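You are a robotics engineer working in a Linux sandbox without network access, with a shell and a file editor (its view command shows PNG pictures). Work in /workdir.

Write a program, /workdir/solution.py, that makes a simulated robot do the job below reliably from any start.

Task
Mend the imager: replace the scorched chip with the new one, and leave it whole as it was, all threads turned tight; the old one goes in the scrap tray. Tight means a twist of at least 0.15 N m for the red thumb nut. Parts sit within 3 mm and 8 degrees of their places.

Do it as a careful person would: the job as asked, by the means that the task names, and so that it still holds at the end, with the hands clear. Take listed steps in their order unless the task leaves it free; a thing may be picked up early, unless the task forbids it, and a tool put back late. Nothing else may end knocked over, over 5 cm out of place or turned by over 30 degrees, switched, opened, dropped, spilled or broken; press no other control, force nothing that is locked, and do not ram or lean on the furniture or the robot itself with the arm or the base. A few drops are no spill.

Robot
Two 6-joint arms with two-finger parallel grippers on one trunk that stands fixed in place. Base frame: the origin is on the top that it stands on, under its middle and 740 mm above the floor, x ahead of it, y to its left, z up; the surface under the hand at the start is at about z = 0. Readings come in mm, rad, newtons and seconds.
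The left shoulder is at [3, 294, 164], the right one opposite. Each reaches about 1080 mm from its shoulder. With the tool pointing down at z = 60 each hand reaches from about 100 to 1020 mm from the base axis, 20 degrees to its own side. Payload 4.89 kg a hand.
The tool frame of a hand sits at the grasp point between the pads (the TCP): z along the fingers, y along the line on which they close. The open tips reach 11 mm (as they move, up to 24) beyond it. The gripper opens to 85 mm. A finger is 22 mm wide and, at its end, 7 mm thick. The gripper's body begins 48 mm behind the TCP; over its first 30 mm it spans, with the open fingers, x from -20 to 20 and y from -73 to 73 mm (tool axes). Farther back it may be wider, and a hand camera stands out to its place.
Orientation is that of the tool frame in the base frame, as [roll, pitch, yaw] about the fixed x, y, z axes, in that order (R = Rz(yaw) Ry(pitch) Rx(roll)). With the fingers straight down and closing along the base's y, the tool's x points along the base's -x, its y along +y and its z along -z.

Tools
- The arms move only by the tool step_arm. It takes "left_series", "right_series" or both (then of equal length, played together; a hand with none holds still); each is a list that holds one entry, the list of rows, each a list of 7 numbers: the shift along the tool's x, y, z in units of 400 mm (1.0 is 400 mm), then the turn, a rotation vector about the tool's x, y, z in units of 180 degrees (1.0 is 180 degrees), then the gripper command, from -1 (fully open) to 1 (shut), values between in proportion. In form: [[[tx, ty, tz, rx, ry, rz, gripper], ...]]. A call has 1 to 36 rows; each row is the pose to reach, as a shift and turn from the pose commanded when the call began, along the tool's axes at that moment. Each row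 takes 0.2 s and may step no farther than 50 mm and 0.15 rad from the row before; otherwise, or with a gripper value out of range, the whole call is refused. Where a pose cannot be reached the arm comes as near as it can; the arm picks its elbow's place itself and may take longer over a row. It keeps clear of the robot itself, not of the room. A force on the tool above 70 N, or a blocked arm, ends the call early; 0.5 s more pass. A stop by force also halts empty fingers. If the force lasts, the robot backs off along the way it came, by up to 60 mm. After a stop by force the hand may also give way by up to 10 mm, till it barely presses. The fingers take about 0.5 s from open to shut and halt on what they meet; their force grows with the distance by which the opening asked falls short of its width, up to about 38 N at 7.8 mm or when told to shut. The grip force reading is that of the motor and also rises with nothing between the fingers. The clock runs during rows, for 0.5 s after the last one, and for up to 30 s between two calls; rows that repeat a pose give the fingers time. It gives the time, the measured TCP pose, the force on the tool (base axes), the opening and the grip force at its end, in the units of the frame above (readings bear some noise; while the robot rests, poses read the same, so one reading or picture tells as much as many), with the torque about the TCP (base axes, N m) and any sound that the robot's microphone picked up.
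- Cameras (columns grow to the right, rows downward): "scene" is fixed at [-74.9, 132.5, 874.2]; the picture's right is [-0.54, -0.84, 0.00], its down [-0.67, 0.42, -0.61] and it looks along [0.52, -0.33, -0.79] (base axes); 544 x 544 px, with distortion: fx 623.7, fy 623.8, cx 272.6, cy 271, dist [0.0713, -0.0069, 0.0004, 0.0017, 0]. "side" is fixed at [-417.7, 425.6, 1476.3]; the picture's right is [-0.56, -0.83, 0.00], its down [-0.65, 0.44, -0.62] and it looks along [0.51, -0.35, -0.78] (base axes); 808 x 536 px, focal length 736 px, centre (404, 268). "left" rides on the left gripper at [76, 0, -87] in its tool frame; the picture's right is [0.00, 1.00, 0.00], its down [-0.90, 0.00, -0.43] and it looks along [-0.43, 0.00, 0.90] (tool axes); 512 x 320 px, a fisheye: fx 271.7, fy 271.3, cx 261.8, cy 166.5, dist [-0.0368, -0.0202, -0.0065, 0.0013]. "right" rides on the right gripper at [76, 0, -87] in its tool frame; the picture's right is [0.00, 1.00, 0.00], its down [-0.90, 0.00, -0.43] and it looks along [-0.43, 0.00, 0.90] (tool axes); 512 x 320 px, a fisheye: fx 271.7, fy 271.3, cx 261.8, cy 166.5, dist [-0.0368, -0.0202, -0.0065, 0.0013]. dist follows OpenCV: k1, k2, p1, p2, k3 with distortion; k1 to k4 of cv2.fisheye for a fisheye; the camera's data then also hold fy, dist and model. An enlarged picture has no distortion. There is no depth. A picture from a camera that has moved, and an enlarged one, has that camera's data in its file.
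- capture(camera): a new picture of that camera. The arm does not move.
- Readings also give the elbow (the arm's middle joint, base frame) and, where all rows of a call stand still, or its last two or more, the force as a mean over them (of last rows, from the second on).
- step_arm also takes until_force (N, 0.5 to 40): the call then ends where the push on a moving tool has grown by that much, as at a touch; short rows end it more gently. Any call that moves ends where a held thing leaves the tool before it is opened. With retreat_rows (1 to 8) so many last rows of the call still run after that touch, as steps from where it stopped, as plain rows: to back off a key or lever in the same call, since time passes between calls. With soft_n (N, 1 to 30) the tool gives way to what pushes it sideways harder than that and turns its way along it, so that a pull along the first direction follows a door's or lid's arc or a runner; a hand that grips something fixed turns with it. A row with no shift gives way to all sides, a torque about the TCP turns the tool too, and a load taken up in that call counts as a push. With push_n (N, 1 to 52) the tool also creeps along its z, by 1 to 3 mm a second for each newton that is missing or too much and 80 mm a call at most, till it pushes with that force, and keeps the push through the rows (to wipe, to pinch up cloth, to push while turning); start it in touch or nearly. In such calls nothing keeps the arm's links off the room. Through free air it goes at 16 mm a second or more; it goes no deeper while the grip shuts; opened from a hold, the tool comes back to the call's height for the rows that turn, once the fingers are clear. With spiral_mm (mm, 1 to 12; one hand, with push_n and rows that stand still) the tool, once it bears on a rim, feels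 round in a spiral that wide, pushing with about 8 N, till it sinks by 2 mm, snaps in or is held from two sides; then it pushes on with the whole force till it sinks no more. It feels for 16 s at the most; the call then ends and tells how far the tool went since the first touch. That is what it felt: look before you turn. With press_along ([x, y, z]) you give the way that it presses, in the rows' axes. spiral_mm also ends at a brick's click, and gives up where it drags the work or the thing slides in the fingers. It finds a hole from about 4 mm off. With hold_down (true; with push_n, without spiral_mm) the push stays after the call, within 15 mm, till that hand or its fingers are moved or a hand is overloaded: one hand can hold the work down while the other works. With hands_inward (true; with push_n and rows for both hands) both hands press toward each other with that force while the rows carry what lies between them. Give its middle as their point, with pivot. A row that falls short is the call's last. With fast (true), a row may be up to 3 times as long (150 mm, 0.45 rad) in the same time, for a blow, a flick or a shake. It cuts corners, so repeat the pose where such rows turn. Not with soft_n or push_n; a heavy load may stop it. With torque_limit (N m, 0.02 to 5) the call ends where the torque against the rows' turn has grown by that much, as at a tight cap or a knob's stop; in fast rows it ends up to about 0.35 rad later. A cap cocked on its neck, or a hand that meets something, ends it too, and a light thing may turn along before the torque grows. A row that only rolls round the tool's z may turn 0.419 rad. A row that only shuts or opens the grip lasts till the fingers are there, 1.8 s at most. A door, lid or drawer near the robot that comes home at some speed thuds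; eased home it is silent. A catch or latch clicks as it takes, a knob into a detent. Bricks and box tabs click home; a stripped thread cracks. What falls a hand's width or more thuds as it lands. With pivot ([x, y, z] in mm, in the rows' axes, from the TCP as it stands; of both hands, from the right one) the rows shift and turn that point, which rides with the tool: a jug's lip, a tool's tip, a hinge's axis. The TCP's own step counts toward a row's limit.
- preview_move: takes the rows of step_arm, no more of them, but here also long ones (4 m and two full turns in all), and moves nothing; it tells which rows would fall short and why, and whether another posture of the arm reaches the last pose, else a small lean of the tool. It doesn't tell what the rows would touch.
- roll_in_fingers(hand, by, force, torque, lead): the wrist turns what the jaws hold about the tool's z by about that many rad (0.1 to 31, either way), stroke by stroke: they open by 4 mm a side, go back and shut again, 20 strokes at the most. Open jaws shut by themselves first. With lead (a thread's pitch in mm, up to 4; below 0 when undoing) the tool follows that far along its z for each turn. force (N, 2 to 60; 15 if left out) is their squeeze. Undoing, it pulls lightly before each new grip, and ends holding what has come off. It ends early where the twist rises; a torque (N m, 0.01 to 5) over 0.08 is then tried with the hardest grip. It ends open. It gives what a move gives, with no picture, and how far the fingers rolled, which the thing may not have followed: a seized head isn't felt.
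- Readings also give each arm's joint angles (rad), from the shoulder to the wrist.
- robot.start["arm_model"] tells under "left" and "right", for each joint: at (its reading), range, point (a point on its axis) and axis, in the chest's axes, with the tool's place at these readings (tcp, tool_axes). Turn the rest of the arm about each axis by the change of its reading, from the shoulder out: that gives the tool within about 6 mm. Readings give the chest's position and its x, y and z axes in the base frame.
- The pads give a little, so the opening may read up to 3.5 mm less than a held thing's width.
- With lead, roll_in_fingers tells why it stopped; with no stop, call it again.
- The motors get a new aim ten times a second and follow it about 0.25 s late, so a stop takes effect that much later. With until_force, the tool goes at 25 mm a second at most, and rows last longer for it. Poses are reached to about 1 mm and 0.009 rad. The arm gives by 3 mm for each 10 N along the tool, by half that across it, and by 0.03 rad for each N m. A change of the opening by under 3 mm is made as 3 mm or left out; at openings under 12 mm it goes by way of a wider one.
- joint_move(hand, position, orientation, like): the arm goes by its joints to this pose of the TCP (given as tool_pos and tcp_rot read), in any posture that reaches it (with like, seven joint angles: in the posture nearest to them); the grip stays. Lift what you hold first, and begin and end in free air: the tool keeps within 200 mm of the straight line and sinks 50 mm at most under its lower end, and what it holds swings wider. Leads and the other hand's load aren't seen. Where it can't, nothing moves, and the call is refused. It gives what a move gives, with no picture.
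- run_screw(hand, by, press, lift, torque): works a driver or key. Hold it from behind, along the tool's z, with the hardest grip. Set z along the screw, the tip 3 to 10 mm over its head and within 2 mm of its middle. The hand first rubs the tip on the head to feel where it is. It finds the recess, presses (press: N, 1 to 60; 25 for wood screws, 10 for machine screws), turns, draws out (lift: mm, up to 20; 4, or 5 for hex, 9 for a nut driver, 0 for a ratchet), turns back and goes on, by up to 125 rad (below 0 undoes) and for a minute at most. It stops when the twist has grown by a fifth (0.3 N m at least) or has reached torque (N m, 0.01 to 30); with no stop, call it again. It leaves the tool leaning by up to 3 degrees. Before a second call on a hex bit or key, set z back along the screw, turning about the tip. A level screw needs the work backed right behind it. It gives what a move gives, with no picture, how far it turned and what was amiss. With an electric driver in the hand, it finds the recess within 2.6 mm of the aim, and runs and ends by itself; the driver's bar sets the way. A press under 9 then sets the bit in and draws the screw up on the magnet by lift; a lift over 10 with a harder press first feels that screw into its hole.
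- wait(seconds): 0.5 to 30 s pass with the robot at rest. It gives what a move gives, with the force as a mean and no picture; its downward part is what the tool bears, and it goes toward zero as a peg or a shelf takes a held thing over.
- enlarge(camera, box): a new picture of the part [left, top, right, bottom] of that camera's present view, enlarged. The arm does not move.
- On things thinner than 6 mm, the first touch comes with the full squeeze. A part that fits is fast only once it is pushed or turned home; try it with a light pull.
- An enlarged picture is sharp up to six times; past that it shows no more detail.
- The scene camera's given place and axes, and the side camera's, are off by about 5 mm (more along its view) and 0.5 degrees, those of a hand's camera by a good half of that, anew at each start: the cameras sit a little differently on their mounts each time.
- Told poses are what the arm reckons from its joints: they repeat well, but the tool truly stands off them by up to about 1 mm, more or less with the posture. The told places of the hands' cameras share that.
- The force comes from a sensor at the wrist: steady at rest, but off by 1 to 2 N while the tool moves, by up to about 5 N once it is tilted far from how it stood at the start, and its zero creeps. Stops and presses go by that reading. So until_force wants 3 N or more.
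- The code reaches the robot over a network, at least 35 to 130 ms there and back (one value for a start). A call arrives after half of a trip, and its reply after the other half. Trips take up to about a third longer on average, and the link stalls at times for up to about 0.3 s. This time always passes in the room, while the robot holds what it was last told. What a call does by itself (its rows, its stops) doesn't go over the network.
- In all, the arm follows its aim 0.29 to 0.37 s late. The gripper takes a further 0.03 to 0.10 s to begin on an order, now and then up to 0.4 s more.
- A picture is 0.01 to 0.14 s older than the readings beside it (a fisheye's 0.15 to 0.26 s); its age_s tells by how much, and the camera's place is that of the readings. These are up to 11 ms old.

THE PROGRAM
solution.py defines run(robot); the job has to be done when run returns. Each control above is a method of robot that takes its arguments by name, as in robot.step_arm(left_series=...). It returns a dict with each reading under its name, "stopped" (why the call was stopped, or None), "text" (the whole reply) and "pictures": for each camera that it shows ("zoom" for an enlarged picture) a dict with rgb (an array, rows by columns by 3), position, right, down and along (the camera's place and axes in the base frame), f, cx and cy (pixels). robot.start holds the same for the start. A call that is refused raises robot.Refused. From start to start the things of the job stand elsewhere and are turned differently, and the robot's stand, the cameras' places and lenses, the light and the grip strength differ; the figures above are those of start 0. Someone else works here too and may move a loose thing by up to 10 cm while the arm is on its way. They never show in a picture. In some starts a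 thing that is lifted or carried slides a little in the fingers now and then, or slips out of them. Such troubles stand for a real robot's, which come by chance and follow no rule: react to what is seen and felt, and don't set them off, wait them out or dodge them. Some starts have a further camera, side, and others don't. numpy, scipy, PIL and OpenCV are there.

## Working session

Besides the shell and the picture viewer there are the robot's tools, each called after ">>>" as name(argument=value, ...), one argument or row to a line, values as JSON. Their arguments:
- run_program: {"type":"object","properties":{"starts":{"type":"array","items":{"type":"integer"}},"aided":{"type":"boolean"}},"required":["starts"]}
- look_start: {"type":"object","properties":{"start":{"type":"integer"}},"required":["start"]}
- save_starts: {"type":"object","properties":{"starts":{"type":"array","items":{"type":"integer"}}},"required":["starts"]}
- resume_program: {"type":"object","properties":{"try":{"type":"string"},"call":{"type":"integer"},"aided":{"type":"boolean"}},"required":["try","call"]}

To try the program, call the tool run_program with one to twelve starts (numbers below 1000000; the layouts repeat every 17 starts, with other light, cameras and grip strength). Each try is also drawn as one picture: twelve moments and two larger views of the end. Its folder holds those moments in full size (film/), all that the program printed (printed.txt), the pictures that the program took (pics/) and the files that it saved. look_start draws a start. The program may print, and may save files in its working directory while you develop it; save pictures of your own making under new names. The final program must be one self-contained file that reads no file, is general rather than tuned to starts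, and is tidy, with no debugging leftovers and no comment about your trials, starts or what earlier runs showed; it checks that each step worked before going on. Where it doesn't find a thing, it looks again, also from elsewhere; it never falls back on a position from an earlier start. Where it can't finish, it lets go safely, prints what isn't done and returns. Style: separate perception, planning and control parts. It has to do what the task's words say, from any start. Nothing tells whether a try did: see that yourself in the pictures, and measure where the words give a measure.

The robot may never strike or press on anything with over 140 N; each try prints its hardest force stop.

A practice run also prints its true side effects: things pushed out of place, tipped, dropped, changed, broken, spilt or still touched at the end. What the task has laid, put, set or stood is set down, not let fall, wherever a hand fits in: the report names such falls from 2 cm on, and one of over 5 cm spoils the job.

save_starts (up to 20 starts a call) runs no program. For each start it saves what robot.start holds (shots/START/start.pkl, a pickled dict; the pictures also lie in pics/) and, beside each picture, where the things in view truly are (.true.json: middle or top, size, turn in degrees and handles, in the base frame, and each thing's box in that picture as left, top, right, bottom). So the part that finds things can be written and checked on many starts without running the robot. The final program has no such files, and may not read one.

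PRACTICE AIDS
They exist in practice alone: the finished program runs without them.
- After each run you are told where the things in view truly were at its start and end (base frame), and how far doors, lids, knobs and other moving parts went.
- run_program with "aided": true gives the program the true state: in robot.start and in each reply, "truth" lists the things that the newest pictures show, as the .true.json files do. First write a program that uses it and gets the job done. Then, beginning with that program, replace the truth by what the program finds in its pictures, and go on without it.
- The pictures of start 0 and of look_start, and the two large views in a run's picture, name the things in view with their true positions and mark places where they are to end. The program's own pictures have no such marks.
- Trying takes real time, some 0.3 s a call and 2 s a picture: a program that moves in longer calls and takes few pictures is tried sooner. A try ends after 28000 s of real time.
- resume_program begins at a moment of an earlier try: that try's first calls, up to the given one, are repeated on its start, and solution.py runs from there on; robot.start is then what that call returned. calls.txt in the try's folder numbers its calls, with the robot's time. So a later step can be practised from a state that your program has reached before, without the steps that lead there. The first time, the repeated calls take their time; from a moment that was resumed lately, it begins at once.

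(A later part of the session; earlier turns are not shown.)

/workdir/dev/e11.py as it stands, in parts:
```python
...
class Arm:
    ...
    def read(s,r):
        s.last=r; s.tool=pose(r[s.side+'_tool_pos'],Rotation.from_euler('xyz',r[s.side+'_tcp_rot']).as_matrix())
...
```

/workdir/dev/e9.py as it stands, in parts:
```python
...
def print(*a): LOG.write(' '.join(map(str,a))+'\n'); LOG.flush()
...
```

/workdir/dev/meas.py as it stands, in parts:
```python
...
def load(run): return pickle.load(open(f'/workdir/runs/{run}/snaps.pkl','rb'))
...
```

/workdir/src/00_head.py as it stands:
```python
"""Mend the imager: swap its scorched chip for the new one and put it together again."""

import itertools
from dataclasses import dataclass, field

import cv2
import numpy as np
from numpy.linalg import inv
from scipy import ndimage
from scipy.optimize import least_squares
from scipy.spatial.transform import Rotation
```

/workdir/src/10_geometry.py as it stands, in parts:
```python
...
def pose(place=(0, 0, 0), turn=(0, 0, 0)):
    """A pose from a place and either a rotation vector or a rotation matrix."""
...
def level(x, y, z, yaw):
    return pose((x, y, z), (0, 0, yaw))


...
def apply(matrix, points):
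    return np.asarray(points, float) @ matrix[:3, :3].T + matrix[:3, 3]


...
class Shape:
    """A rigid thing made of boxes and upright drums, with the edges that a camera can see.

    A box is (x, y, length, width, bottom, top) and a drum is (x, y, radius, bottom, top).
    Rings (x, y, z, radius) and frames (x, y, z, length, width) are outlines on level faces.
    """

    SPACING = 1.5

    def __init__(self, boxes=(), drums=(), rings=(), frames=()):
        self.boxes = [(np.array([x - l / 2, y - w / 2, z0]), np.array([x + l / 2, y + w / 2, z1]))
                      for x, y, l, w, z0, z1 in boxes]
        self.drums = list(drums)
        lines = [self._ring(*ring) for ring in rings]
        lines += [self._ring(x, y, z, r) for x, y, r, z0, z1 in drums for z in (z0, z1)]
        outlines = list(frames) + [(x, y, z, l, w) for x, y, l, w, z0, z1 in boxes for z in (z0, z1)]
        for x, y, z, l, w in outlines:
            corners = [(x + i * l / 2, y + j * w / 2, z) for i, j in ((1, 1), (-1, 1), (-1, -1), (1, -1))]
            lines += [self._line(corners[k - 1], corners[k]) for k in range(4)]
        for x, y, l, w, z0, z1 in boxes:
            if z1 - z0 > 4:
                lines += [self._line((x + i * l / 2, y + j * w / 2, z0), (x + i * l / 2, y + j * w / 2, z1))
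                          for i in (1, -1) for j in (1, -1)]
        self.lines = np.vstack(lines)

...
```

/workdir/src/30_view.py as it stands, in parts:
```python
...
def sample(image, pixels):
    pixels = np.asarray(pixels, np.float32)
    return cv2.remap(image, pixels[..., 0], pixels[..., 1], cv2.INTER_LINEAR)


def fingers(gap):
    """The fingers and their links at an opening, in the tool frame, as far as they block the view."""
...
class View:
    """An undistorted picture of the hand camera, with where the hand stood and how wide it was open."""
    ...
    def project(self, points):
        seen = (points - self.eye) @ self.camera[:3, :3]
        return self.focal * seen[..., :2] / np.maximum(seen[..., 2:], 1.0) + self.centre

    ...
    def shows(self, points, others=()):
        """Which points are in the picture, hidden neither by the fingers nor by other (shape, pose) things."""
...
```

View /workdir/start0/pics/000_scene.png

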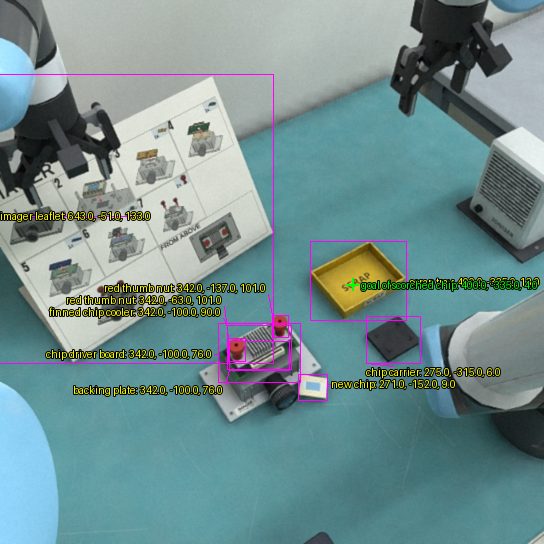

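```bash
cd /workdir; python3 - <<'E'
import pickle, numpy as np, cv2
S=pickle.load(open('runs/012_start0/survey.pkl','rb'))
for t in S['snaps'][12]['truth']: print(t)
print(S['cam']); print(S['start'].keys())
ims=[]
for st in (0,10):
    S=pickle.load(open(f'runs/012_start{st}/survey.pkl','rb'))
    ims+= [S['snaps'][i]['pic']['rgb'] for i in (2,4,8,10)]
cv2.imwrite('pics/a.png',np.vstack([np.hstack(ims[:4]),np.hstack(ims[4:])])[...,::-1])
E
cat dev/dims2.py | head -60; cat dev/dims3.py | head -40
```

```text
{'name': 'new chip', 'centre': [271.0, -152.0, 9.0], 'size': [42.0, 32.0, 10.0], 'yaw': 52.0, 'tilt': 10, 'foot_top_z': [0.0, 19.0]}
{'name': 'chip driver board', 'centre': [342.0, -100.0, 76.0], 'size': [112.0, 56.0, 13.0], 'yaw': -90.0, 'tilt': 0, 'foot_top_z': [70.0, 83.0]}
{'name': 'backing plate', 'centre': [342.0, -100.0, 76.0], 'size': [90.0, 28.0, 8.0], 'yaw': -90.0, 'tilt': 0, 'foot_top_z': [72.0, 80.0]}
{'name': 'finned chip cooler', 'centre': [342.0, -100.0, 90.0], 'size': [92.0, 34.0, 20.0], 'yaw': -90.0, 'tilt': 0, 'foot_top_z': [80.0, 100.0]}
{'name': 'red thumb nut', 'centre': [342.0, -63.0, 101.0], 'size': [23.0, 23.0, 32.0], 'yaw': -90.0, 'tilt': 0, 'foot_top_z': [85.0, 117.0]}
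{'name': 'red thumb nut', 'centre': [342.0, -137.0, 101.0], 'size': [23.0, 23.0, 32.0], 'yaw': -90.0, 'tilt': 0, 'foot_top_z': [85.0, 117.0]}
{'name': 'scrap tray', 'top': [400.0, -335.0, 4.0], 'size': [120.0, 90.0], 'yaw': -90.0}
{'name': 'chip carrier', 'centre': [275.0, -315.0, 6.0], 'size': [70.0, 60.0, 11.0], 'yaw': -90.0, 'tilt': 0, 'foot_top_z': [0.0, 11.0]}
{'name': 'scrap tray', 'centre': [400.0, -335.0, 13.0], 'size': [130.0, 100.0, 25.0], 'yaw': -90.0, 'tilt': 0, 'foot_top_z': [0.0, 25.0]}
{'name': 'imager leaflet', 'centre': [643.0, -51.0, 133.0], 'size': [420.0, 193.0, 265.0], 'yaw': -82.0, 'tilt': 0, 'foot_top_z': [0.0, 265.0]}
{'position': array([ 347.3, -447.7,  421.5]), 'right': array([ 0.0018,  1.    , -0.0029]), 'down': array([ 9.033e-01, -5.000e-04,  4.290e-01]), 'along': array([ 0.429 , -0.0034, -0.9033]), 'f': 271.7, 'cx': 261.8, 'cy': 166.5, 'fy': 271.3, 'dist': array([-0.0368, -0.0202, -0.0065,  0.0013]), 'model': 'fisheye', 'age_s': 0.228}
dict_keys(['stopped', 'text', 'clock', 'left_tool_pos', 'left_tcp_rot', 'left_wrist_force', 'left_torque', 'left_finger_gap', 'left_finger_force', 'left_joint angles', 'left_elbow', 'right_tool_pos', 'right_tcp_rot', 'right_wrist_force', 'right_torque', 'right_finger_gap', 'right_finger_force', 'right_joint angles', 'right_elbow', 'chest position', 'chest axes', 'truth', 'arm_model'])
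exec(open('/workdir/dev/dims.py').read().split("if __name__")[0])
A=load('006_start0'); B=load('005_start0')
def resid(views,build,d,where,keys,others=(),reach=2.5):
    """one Gauss-Newton step on dims, using nearest-point correspondence between perturbed shapes"""
    from scipy.spatial import cKDTree
    sh=build(d); J=[];r=[];W=[]
    shs=[build({**d,k:d[k]+.02}) for k in keys]
    for v,wh in zip(views,where):
        pts,n,goal,off,clear=v.match(sh,wh,reach,others)
        eye=apply(inv(wh),v.eye); u=v.project(apply(wh,pts)); cols=[]
        for s2 in shs:
            p2,t2=s2.edges_seen_from(eye); dist,i=cKDTree(p2).query(pts)
            dp=p2[i]-pts; dp-=t2[i]*(dp*t2[i]).sum(1,keepdims=True); dp[np.linalg.norm(dp,axis=1)>.06]=0
            cols.append(((v.project(apply(wh,pts+dp))-u)*n).sum(1)/.02)
        J.append(np.column_stack(cols)); r.append(off); W.append(clear/(1+(off/(.35*reach))**2))
    J=np.vstack(J);r=np.concatenate(r);W=np.concatenate(W)
    st=np.linalg.solve(J.T@(W[:,None]*J)+4*np.eye(len(keys)),J.T@(W*r))
    return {**d,**{k:d[k]+s for k,s in zip(keys,st)}}
if __name__=='__main__':
    views=[mk(A[i]) for i in (17,18,19)]
    d=dict(bl=170,bw=100,bh=5,l=108,w=70,gx=23.5,gy=18.5,gh=55,cr=4.5,ch=59,sr=2.5,sh=94,tl=103,tw=65,wl=24,ww=16,sx=78,sy=42,scr=3.2)
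    m0=np.array([4.,0,0,0,0,0,342,-100,-np.pi/2])
    for it in range(8):
        sh=body(d)
        def things(x):
            x=x+m0
            for v in views: v.remount(pose(x[:3],x[3:6]))
            return [(sh,level(x[6],x[7],0,x[8]))]
        x=adjust(views,things,[3,3,3,.006,.006,.006,2,2,.02],reaches=(12,9,6,4,3,2) if it==0 else (3,2)); t=things(x); m0=m0+x
        d=resid(views,body,d,[t[0][1]]*3,list(d),reach=5 if it<3 else 2.5)
    print(m0.round(4),agreement(views,*t[0]),{k:round(float(v),2) for k,v in d.items()})
    np.save('/tmp/m0.npy',m0)
    cv2.imwrite('/tmp/a.png',np.hstack([overlay(v,t) for v in views[:2]])[...,::-1])
exec(open('/workdir/dev/dims2.py').read().split("if __name__=='__main__':\n    views")[0])
def body(d):
    return Shape(boxes=[(0,0,d['bl'],d['bw'],0,d['b1']),(0,0,d['l'],d['w'],d['bh'],d['h'])]+both(d['gx'],d['gy']-3.5,d['gt'],9,52,d['gh'])+both(d['gx']-3.5,d['gy'],9,d['gt'],52,d['gh']),
      drums=[(s*37,0,d['cr'],52,d['ch']) for s in (1,-1)]+[(s*37,0,d['sr'],d['ch'],d['sh']) for s in (1,-1)],
      frames=[(0,0,52,d['tl'],d['tw']),(0,0,52,d['wl'],d['ww']),(0,0,d['bh'],d['pl'],d['pw'])],rings=both(d['sx'],d['sy'],d['bh']+.5,d['scr']))
D=dict(bl=170,bw=100,b1=4.5,bh=6,pl=167,pw=97,h=49,l=108,w=70,gt=2.5,gx=23.5,gy=18.5,gh=55,cr=4.5,ch=59,sr=2.5,sh=94,tl=102,tw=64,wl=24,ww=16,sx=77,sy=42,scr=3.2)
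views=[mk(A[i]) for i in (17,18,19)]
m0=np.load('/tmp/m0.npy'); d=D
R=lambda d:{k:round(float(v),2) for k,v in d.items()}
for it in range(8):
    sh=body(d)
    def things(x):
        x=x+m0
        for v in views: v.remount(pose(x[:3],x[3:6]))
        return [(sh,level(x[6],x[7],0,x[8]))]
    x=adjust(views,things,[3,3,3,.006,.006,.006,2,2,.02],reaches=(6,4,3,2) if it==0 else (3,2)); t=things(x); m0=m0+x
    d=resid(views,body,d,[t[0][1]]*3,list(d),reach=4 if it<3 else 2.5)
print(m0.round(4),agreement(views,*t[0]),R(d))
M=pose(m0[:3],m0[3:6]); I=t[0][1]; ims=[overlay(views[0],t,1.3)]
holes=lambda d,z:[(s*d['hx'],0,z,d['hr']) for s in (1,-1)]
specs={
'chip':([A[12],A[13],A[14]],52,dict(l=42,w=32,wl=18,ww=12),lambda d:Shape([(0,0,d['l'],d['w'],0,10)],frames=[(0,0,10,d['wl'],d['ww'])])),
'frame':([A[7],A[8],A[9]],62,dict(l=90,w=36,hx=37,hr=3.3,cr=8),lambda d:Shape([(0,0,d['l'],d['w'],0,8)],rings=holes(d,8)+[(0,0,8,d['cr'])])),
'board':([A[2],A[3],A[4]],70,dict(l=112,w=56,t=2,hx=37,hr=3.3,cr=8,cy=23.5,cl=58,cw=8,ch=13,sl=52,sw=3,kx=44.5,ky=21.5,kl=11,kw=9,kh=3.5),lambda d:Shape([(0,0,d['l'],d['w'],0,d['t'])]+[(0,s*d['cy'],d['cl'],d['cw'],d['t'],d['ch']) for s in (1,-1)]+both(d['kx'],d['ky'],d['kl'],d['kw'],d['t'],d['kh']),rings=holes(d,d['t'])+[(0,0,d['t'],d['cr'])],frames=[(0,s*d['cy'],d['ch'],d['sl'],d['sw']) for s in (1,-1)])),
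'plate':([B[4],B[5],B[6]],72,dict(l=90,w=28,hx=37,hr=3.3,cr=8),lambda d:Shape([(0,0,d['l'],d['w'],0,8)],rings=holes(d,8)+[(0,0,8,d['cr'])])),
'cooler':([B[0],B[1],B[2]],80,dict(l=92,w=34,t=5,hx=37,hr=3.3,p=4.5,ft=1.6,fh=20),lambda d:Shape([(0,0,d['l'],d['w'],0,d['t'])]+[(k*d['p'],0,d['ft'],d['w'],d['t'],d['fh']) for k in range(-4,5)],rings=holes(d,d['t']))),
}
studs=[(Shape(drums=[(s*37,0,2.5,52,95) for s in (1,-1)]),I)]
for name,(S,z,d,build) in specs.items():
    views=[mk(s,M) for s in S]; w=raised(I,z)
    for it in range(7):
        sh=build(d); x=adjust(views,lambda x:[(sh,w@pose(x[:3],x[3:]))],[1,1,.3,.003,.003,.01],studs,reaches=(5,3,2)); w=w@pose(x[:3],x[3:])
        d=resid(views,build,d,[w]*3,list(d),studs,reach=4 if it<3 else 2.5)
    print(name,(inv(I)@w)[:3,3].round(2),turn_of(inv(I)@w).round(3),round(agreement(views,build(d),w,studs),2),R(d))
    if name in('board','cooler'): ims.append(overlay(views[0],[(build(d),w)],1.3))
cv2.imwrite('/tmp/a.png',np.hstack(ims)[...,::-1]); np.save('/tmp/m1.npy',m0)
```

View /workdir/pics/a.png

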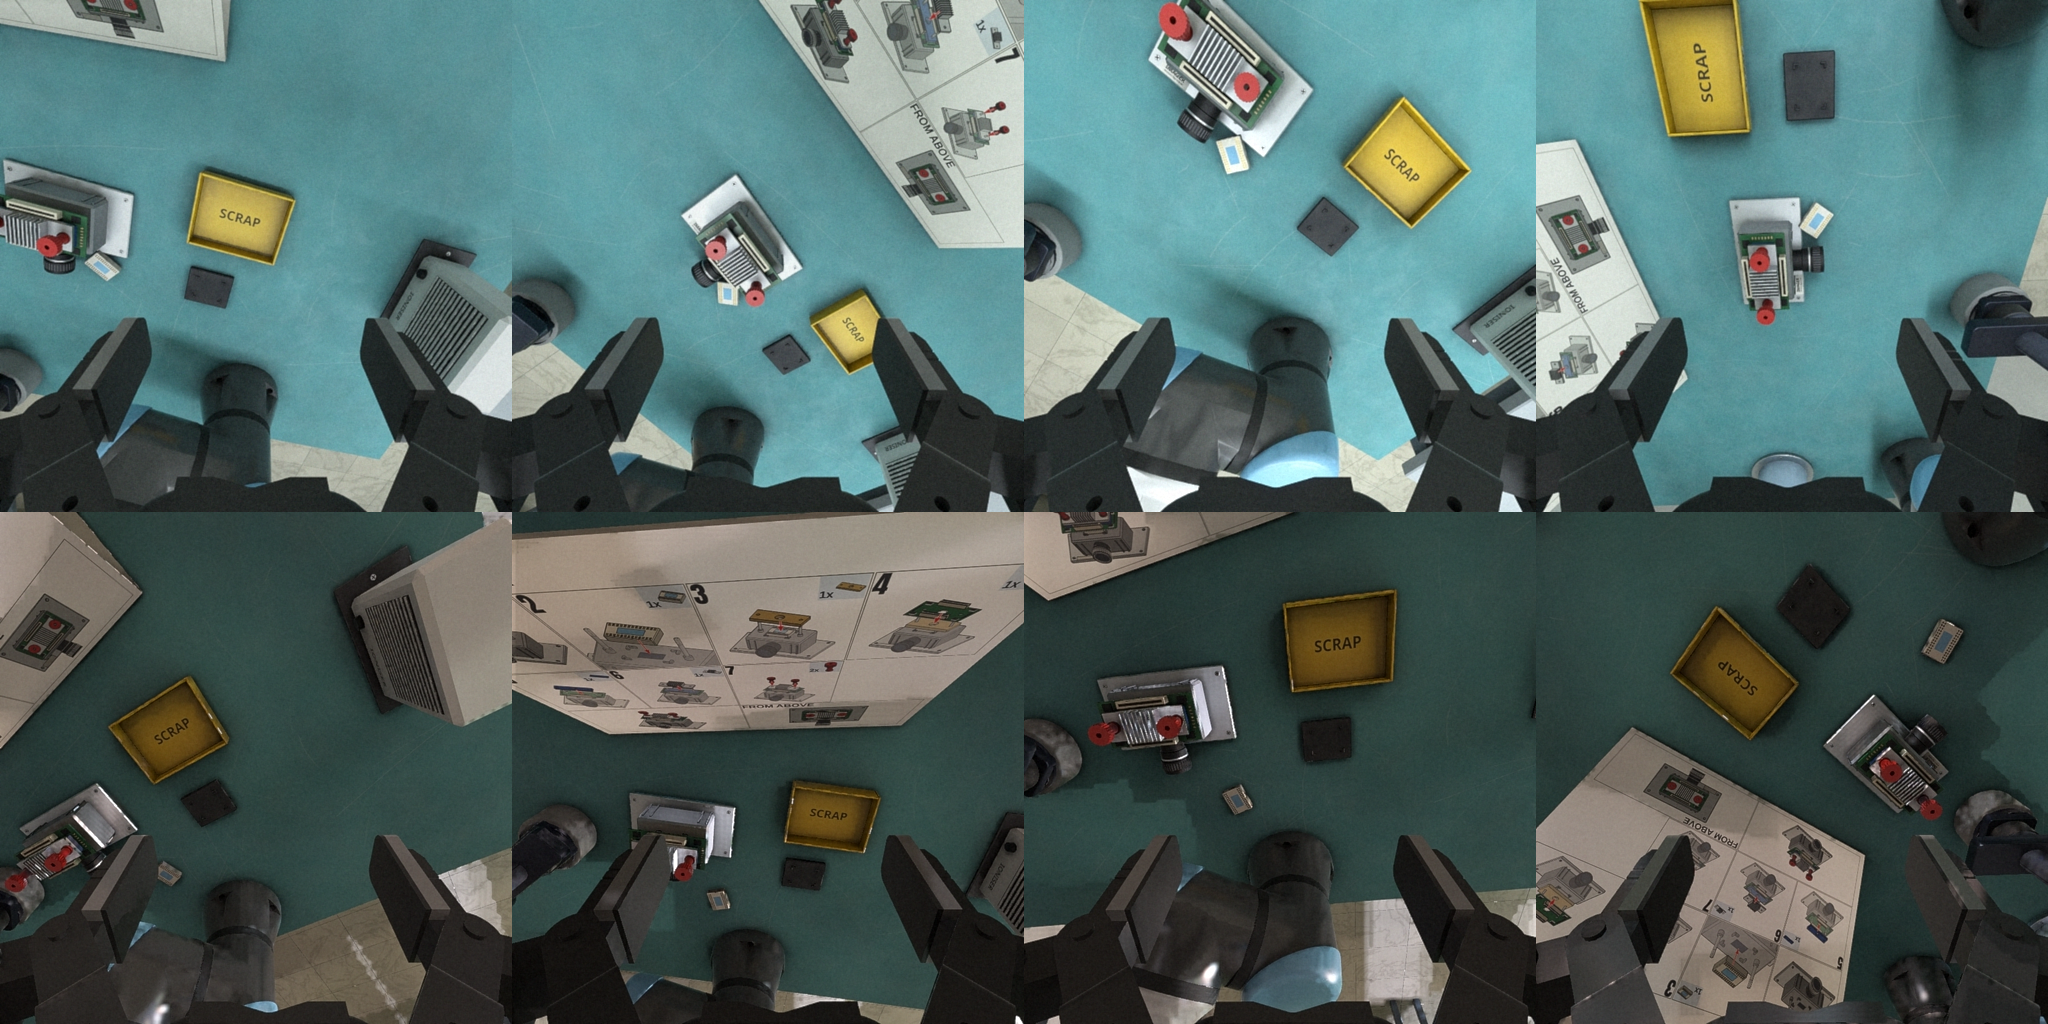

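```bash
cd /workdir; cat > /tmp/h.py <<'E'
import sys; sys.path.insert(0,'/workdir/dev')
exec(open('/workdir/src/00_head.py').read()); exec(open('/workdir/src/10_geometry.py').read())
def tip_reach(gap): return np.sqrt(57.1**2-(gap/2-5)**2)-32.2
exec(open('/workdir/src/30_view.py').read())
import pickle
A=pickle.load(open('/workdir/runs/010_start0/snaps.pkl','rb'))
ims=[]
for s in A[:3]:
    p=s['pic']; print(s['tag'],s['p'],s['gap'],p['position'].round(),p['f'])
    T=pose(s['p'],s['R']); v=View(p,T,s['gap'],np.eye(4)); im=np.ascontiguousarray(p['rgb'].copy())
    sh=Shape(boxes=[(78,0,50,60,-125,-70)],drums=[(0,0,45,-250,-80)])
    for shape,c in ((sh,(255,0,0)),(fingers(s['gap']),(255,255,0))):
        for u in v.project(apply(T,shape.lines[:,:3])): cv2.circle(im,(int(u[0]),int(u[1])),0,c,-1)
    ims.append(im)
cv2.imwrite('/workdir/pics/a.png',np.hstack(ims)[...,::-1])
E
python3 /tmp/h.py
```

```text
hand [399.4 -60.  199.6] 33.8 [399. 364. 280.] 299.4
hand [399.4 -59.9 199.5] 33.8 [399. 364. 280.] 299.4
hand [399.4 -59.9 199.7] 33.8 [399. 364. 280.] 299.4
```

View /workdir/pics/a.png

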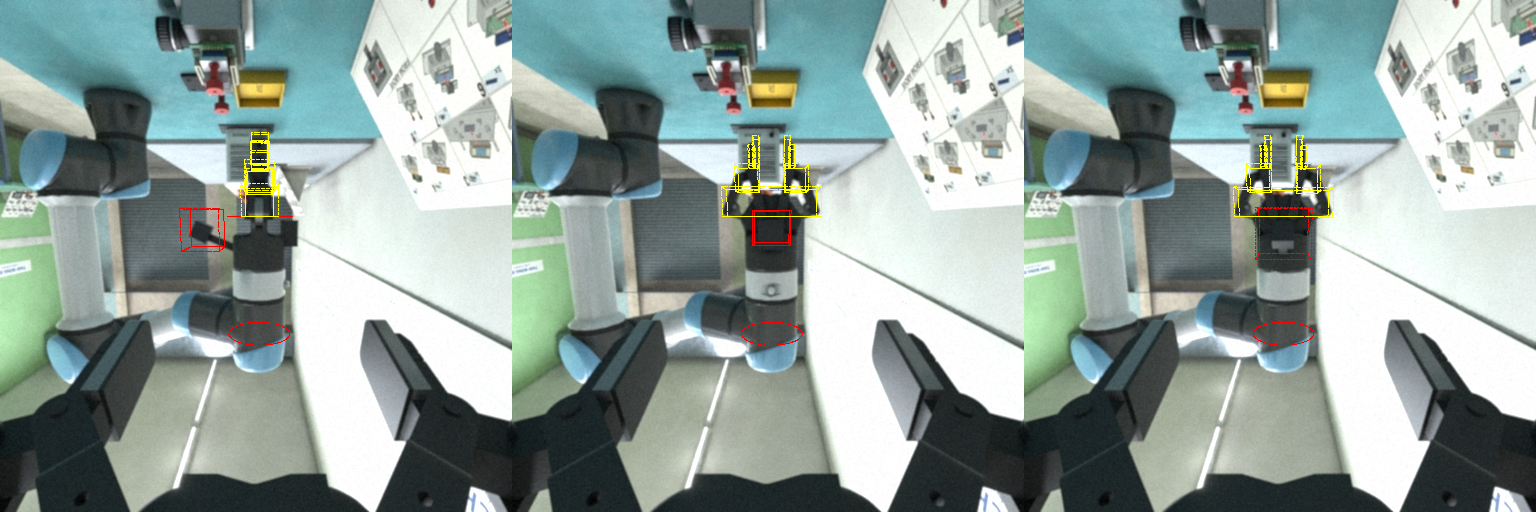

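```bash
cd /workdir; python3 - <<'E'
import re
s=open('src/10_geometry.py').read()
s=s.replace('''    Rings (x, y, z, radius) and frames (x, y, z, length, width) are outlines on level faces.
    """
''','''    Rings (x, y, z, radius) and frames (x, y, z, length, width) are outlines on level faces.
    Blocks are boxes that stand in for something rounded, so their edges are not looked for.
    """
''')
s=s.replace('def __init__(self, boxes=(), drums=(), rings=(), frames=()):','def __init__(self, boxes=(), drums=(), rings=(), frames=(), blocks=()):')
s=s.replace('''                      for x, y, l, w, z0, z1 in boxes]
        self.drums''','''                      for x, y, l, w, z0, z1 in [*boxes, *blocks]]
        self.drums''')
open('src/10_geometry.py','w').write(s)
E
cat > /tmp/c.py <<'E'
exec(open('/workdir/src/00_head.py').read()); exec(open('/workdir/src/10_geometry.py').read())
def tip_reach(gap): return np.sqrt(57.1**2-(gap/2-5)**2)-32.2
exec(open('/workdir/src/30_view.py').read())
import pickle,glob
def feats(rgb):
    f=np.log(cv2.GaussianBlur(rgb.astype('f4'),(0,0),1.0)+4)
    return np.dstack([f[...,0]-f[...,1],f[...,2]-f[...,1],f[...,1]])
names={}
res={}
for f in sorted(glob.glob('/workdir/runs/*/snaps.pkl'))+sorted(glob.glob('/workdir/runs/*/survey.pkl')):
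    A=pickle.load(open(f,'rb')); A=A['snaps'] if isinstance(A,dict) else A
    run=f.split('/')[3]
    if run[:3] in('008','009','010'): continue
    for s in A:
        if not s.get('truth') or s['pic'].get('model')=='fisheye' or s['pic']['along'][2]>-.7: continue
        F=feats(s['pic']['rgb']); m=(F[...,0]<-.25)&(F[...,0]>-.6)&(abs(F[...,1])<.15)
        if m.mean()<.05: continue
        t0=np.median(F[m],0)
        tool=s['tool'] if 'tool' in s else pose(s['p'],s['R'])
        v=View(s['pic'],tool,s.get('gap',85),np.eye(4))
        T={t['name']:t for t in s['truth'] if 'centre' in t}
        for n,t in T.items():
            if t['tilt']>20 or 'leaf' in n: continue
            c=np.array(t['centre']); top=t['foot_top_z'][1]
            if any(abs(o['centre'][0]-c[0])<40 and abs(o['centre'][1]-c[1])<40 and o['foot_top_z'][0]>t['foot_top_z'][0] for o in T.values()): continue
            pts={'new chip':[(14,0,5),(-14,0,5)],'scorched chip':[(14,0,5),(-14,0,5)],'chip driver board':[(22,0,-4),(-22,0,-4),(0,13,-4),(0,-13,-4)],'backing plate':[(22,0,4),(-22,0,4)],'finned chip cooler':[(27,9,-5),(-27,-9,-5)],'red thumb nut':[(6,0,16),(-6,0,16)],'scrap tray':[(40,25,-9),(-40,-25,-9)],'chip carrier':[(0,0,2)]}.get(n,[(22,0,4),(-22,0,4)])
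            P=apply(level(*c,np.radians(t['yaw'])),pts); ok=v.shows(P)
            if ok.any(): res.setdefault(n,{}).setdefault(run,[]).extend(sample(F,v.project(P[ok])[None])[0]-t0)
            if n=='new chip' and ok.any(): res.setdefault('window',{}).setdefault(run,[]).extend(sample(F,v.project(np.array([c+(0,0,5)]))[None])[0]-t0)
for n,R in res.items():
    M=np.array([np.median(v,0) for v in R.values()]); al=np.vstack([v for v in R.values()])
    print(n,len(M),len(al),'run medians',M.min(0).round(2),M.max(0).round(2),' all 10/50/90',*np.percentile(al,[10,50,90],axis=0).round(2))
E
python3 /tmp/c.py
```

```text
new chip 20 311 run medians [ 0.33 -0.09  0.2 ] [ 0.44 -0.03  0.9 ]  all 10/50/90 [ 0.33 -0.08  0.2 ] [ 0.4  -0.05  0.42] [0.44 0.   0.54]
window 20 171 run medians [-0.05 -0.03 -3.14] [0.31 0.17 0.68]  all 10/50/90 [0.1  0.04 0.07] [0.14 0.11 0.25] [0.26 0.15 0.42]
finned chip cooler 2 30 run medians [ 0.4  -0.05  0.24] [ 0.4  -0.03  0.25]  all 10/50/90 [ 0.39 -0.06  0.06] [ 0.4  -0.05  0.25] [ 0.41 -0.03  0.32]
red thumb nut 21 407 run medians [ 1.18 -0.1  -1.37] [ 1.56  0.05 -0.02]  all 10/50/90 [ 0.96 -0.1  -0.97] [ 1.38 -0.06 -0.72] [ 1.61 -0.02 -0.2 ]
backing plate 4 16 run medians [ 0.05  0.42 -0.74] [ 0.13  0.5  -0.39]  all 10/50/90 [ 0.05  0.37 -0.84] [ 0.1   0.46 -0.52] [ 0.19  0.5  -0.3 ]
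chip driver board 3 41 run medians [-0.39 -0.49 -0.77] [-0.13 -0.4  -0.4 ]  all 10/50/90 [-0.23 -0.49 -0.76] [-0.13 -0.4  -0.4 ] [ 0.28 -0.32 -0.15]
contact frame 2 11 run medians [ 0.54 -0.52  0.09] [ 0.58 -0.38  0.12]  all 10/50/90 [ 0.56 -0.56 -0.08] [ 0.57 -0.51  0.11] [ 0.58 -0.46  0.23]
scorched chip 2 12 run medians [ 0.6  -0.18 -0.87] [ 0.6  -0.18 -0.76]  all 10/50/90 [ 0.52 -0.21 -1.08] [ 0.6  -0.18 -0.83] [ 0.63 -0.1  -0.65]
chip carrier 16 115 run medians [ 0.35 -0.03 -0.91] [ 0.41  0.02 -0.55]  all 10/50/90 [ 0.39 -0.01 -0.89] [ 0.4   0.01 -0.79] [ 0.42  0.02 -0.64]
scrap tray 16 280 run medians [ 0.58 -1.08 -0.17] [ 0.65 -0.78  0.18]  all 10/50/90 [ 0.57 -1.09 -0.04] [ 0.6  -0.89  0.11] [ 0.64 -0.65  0.25]
```

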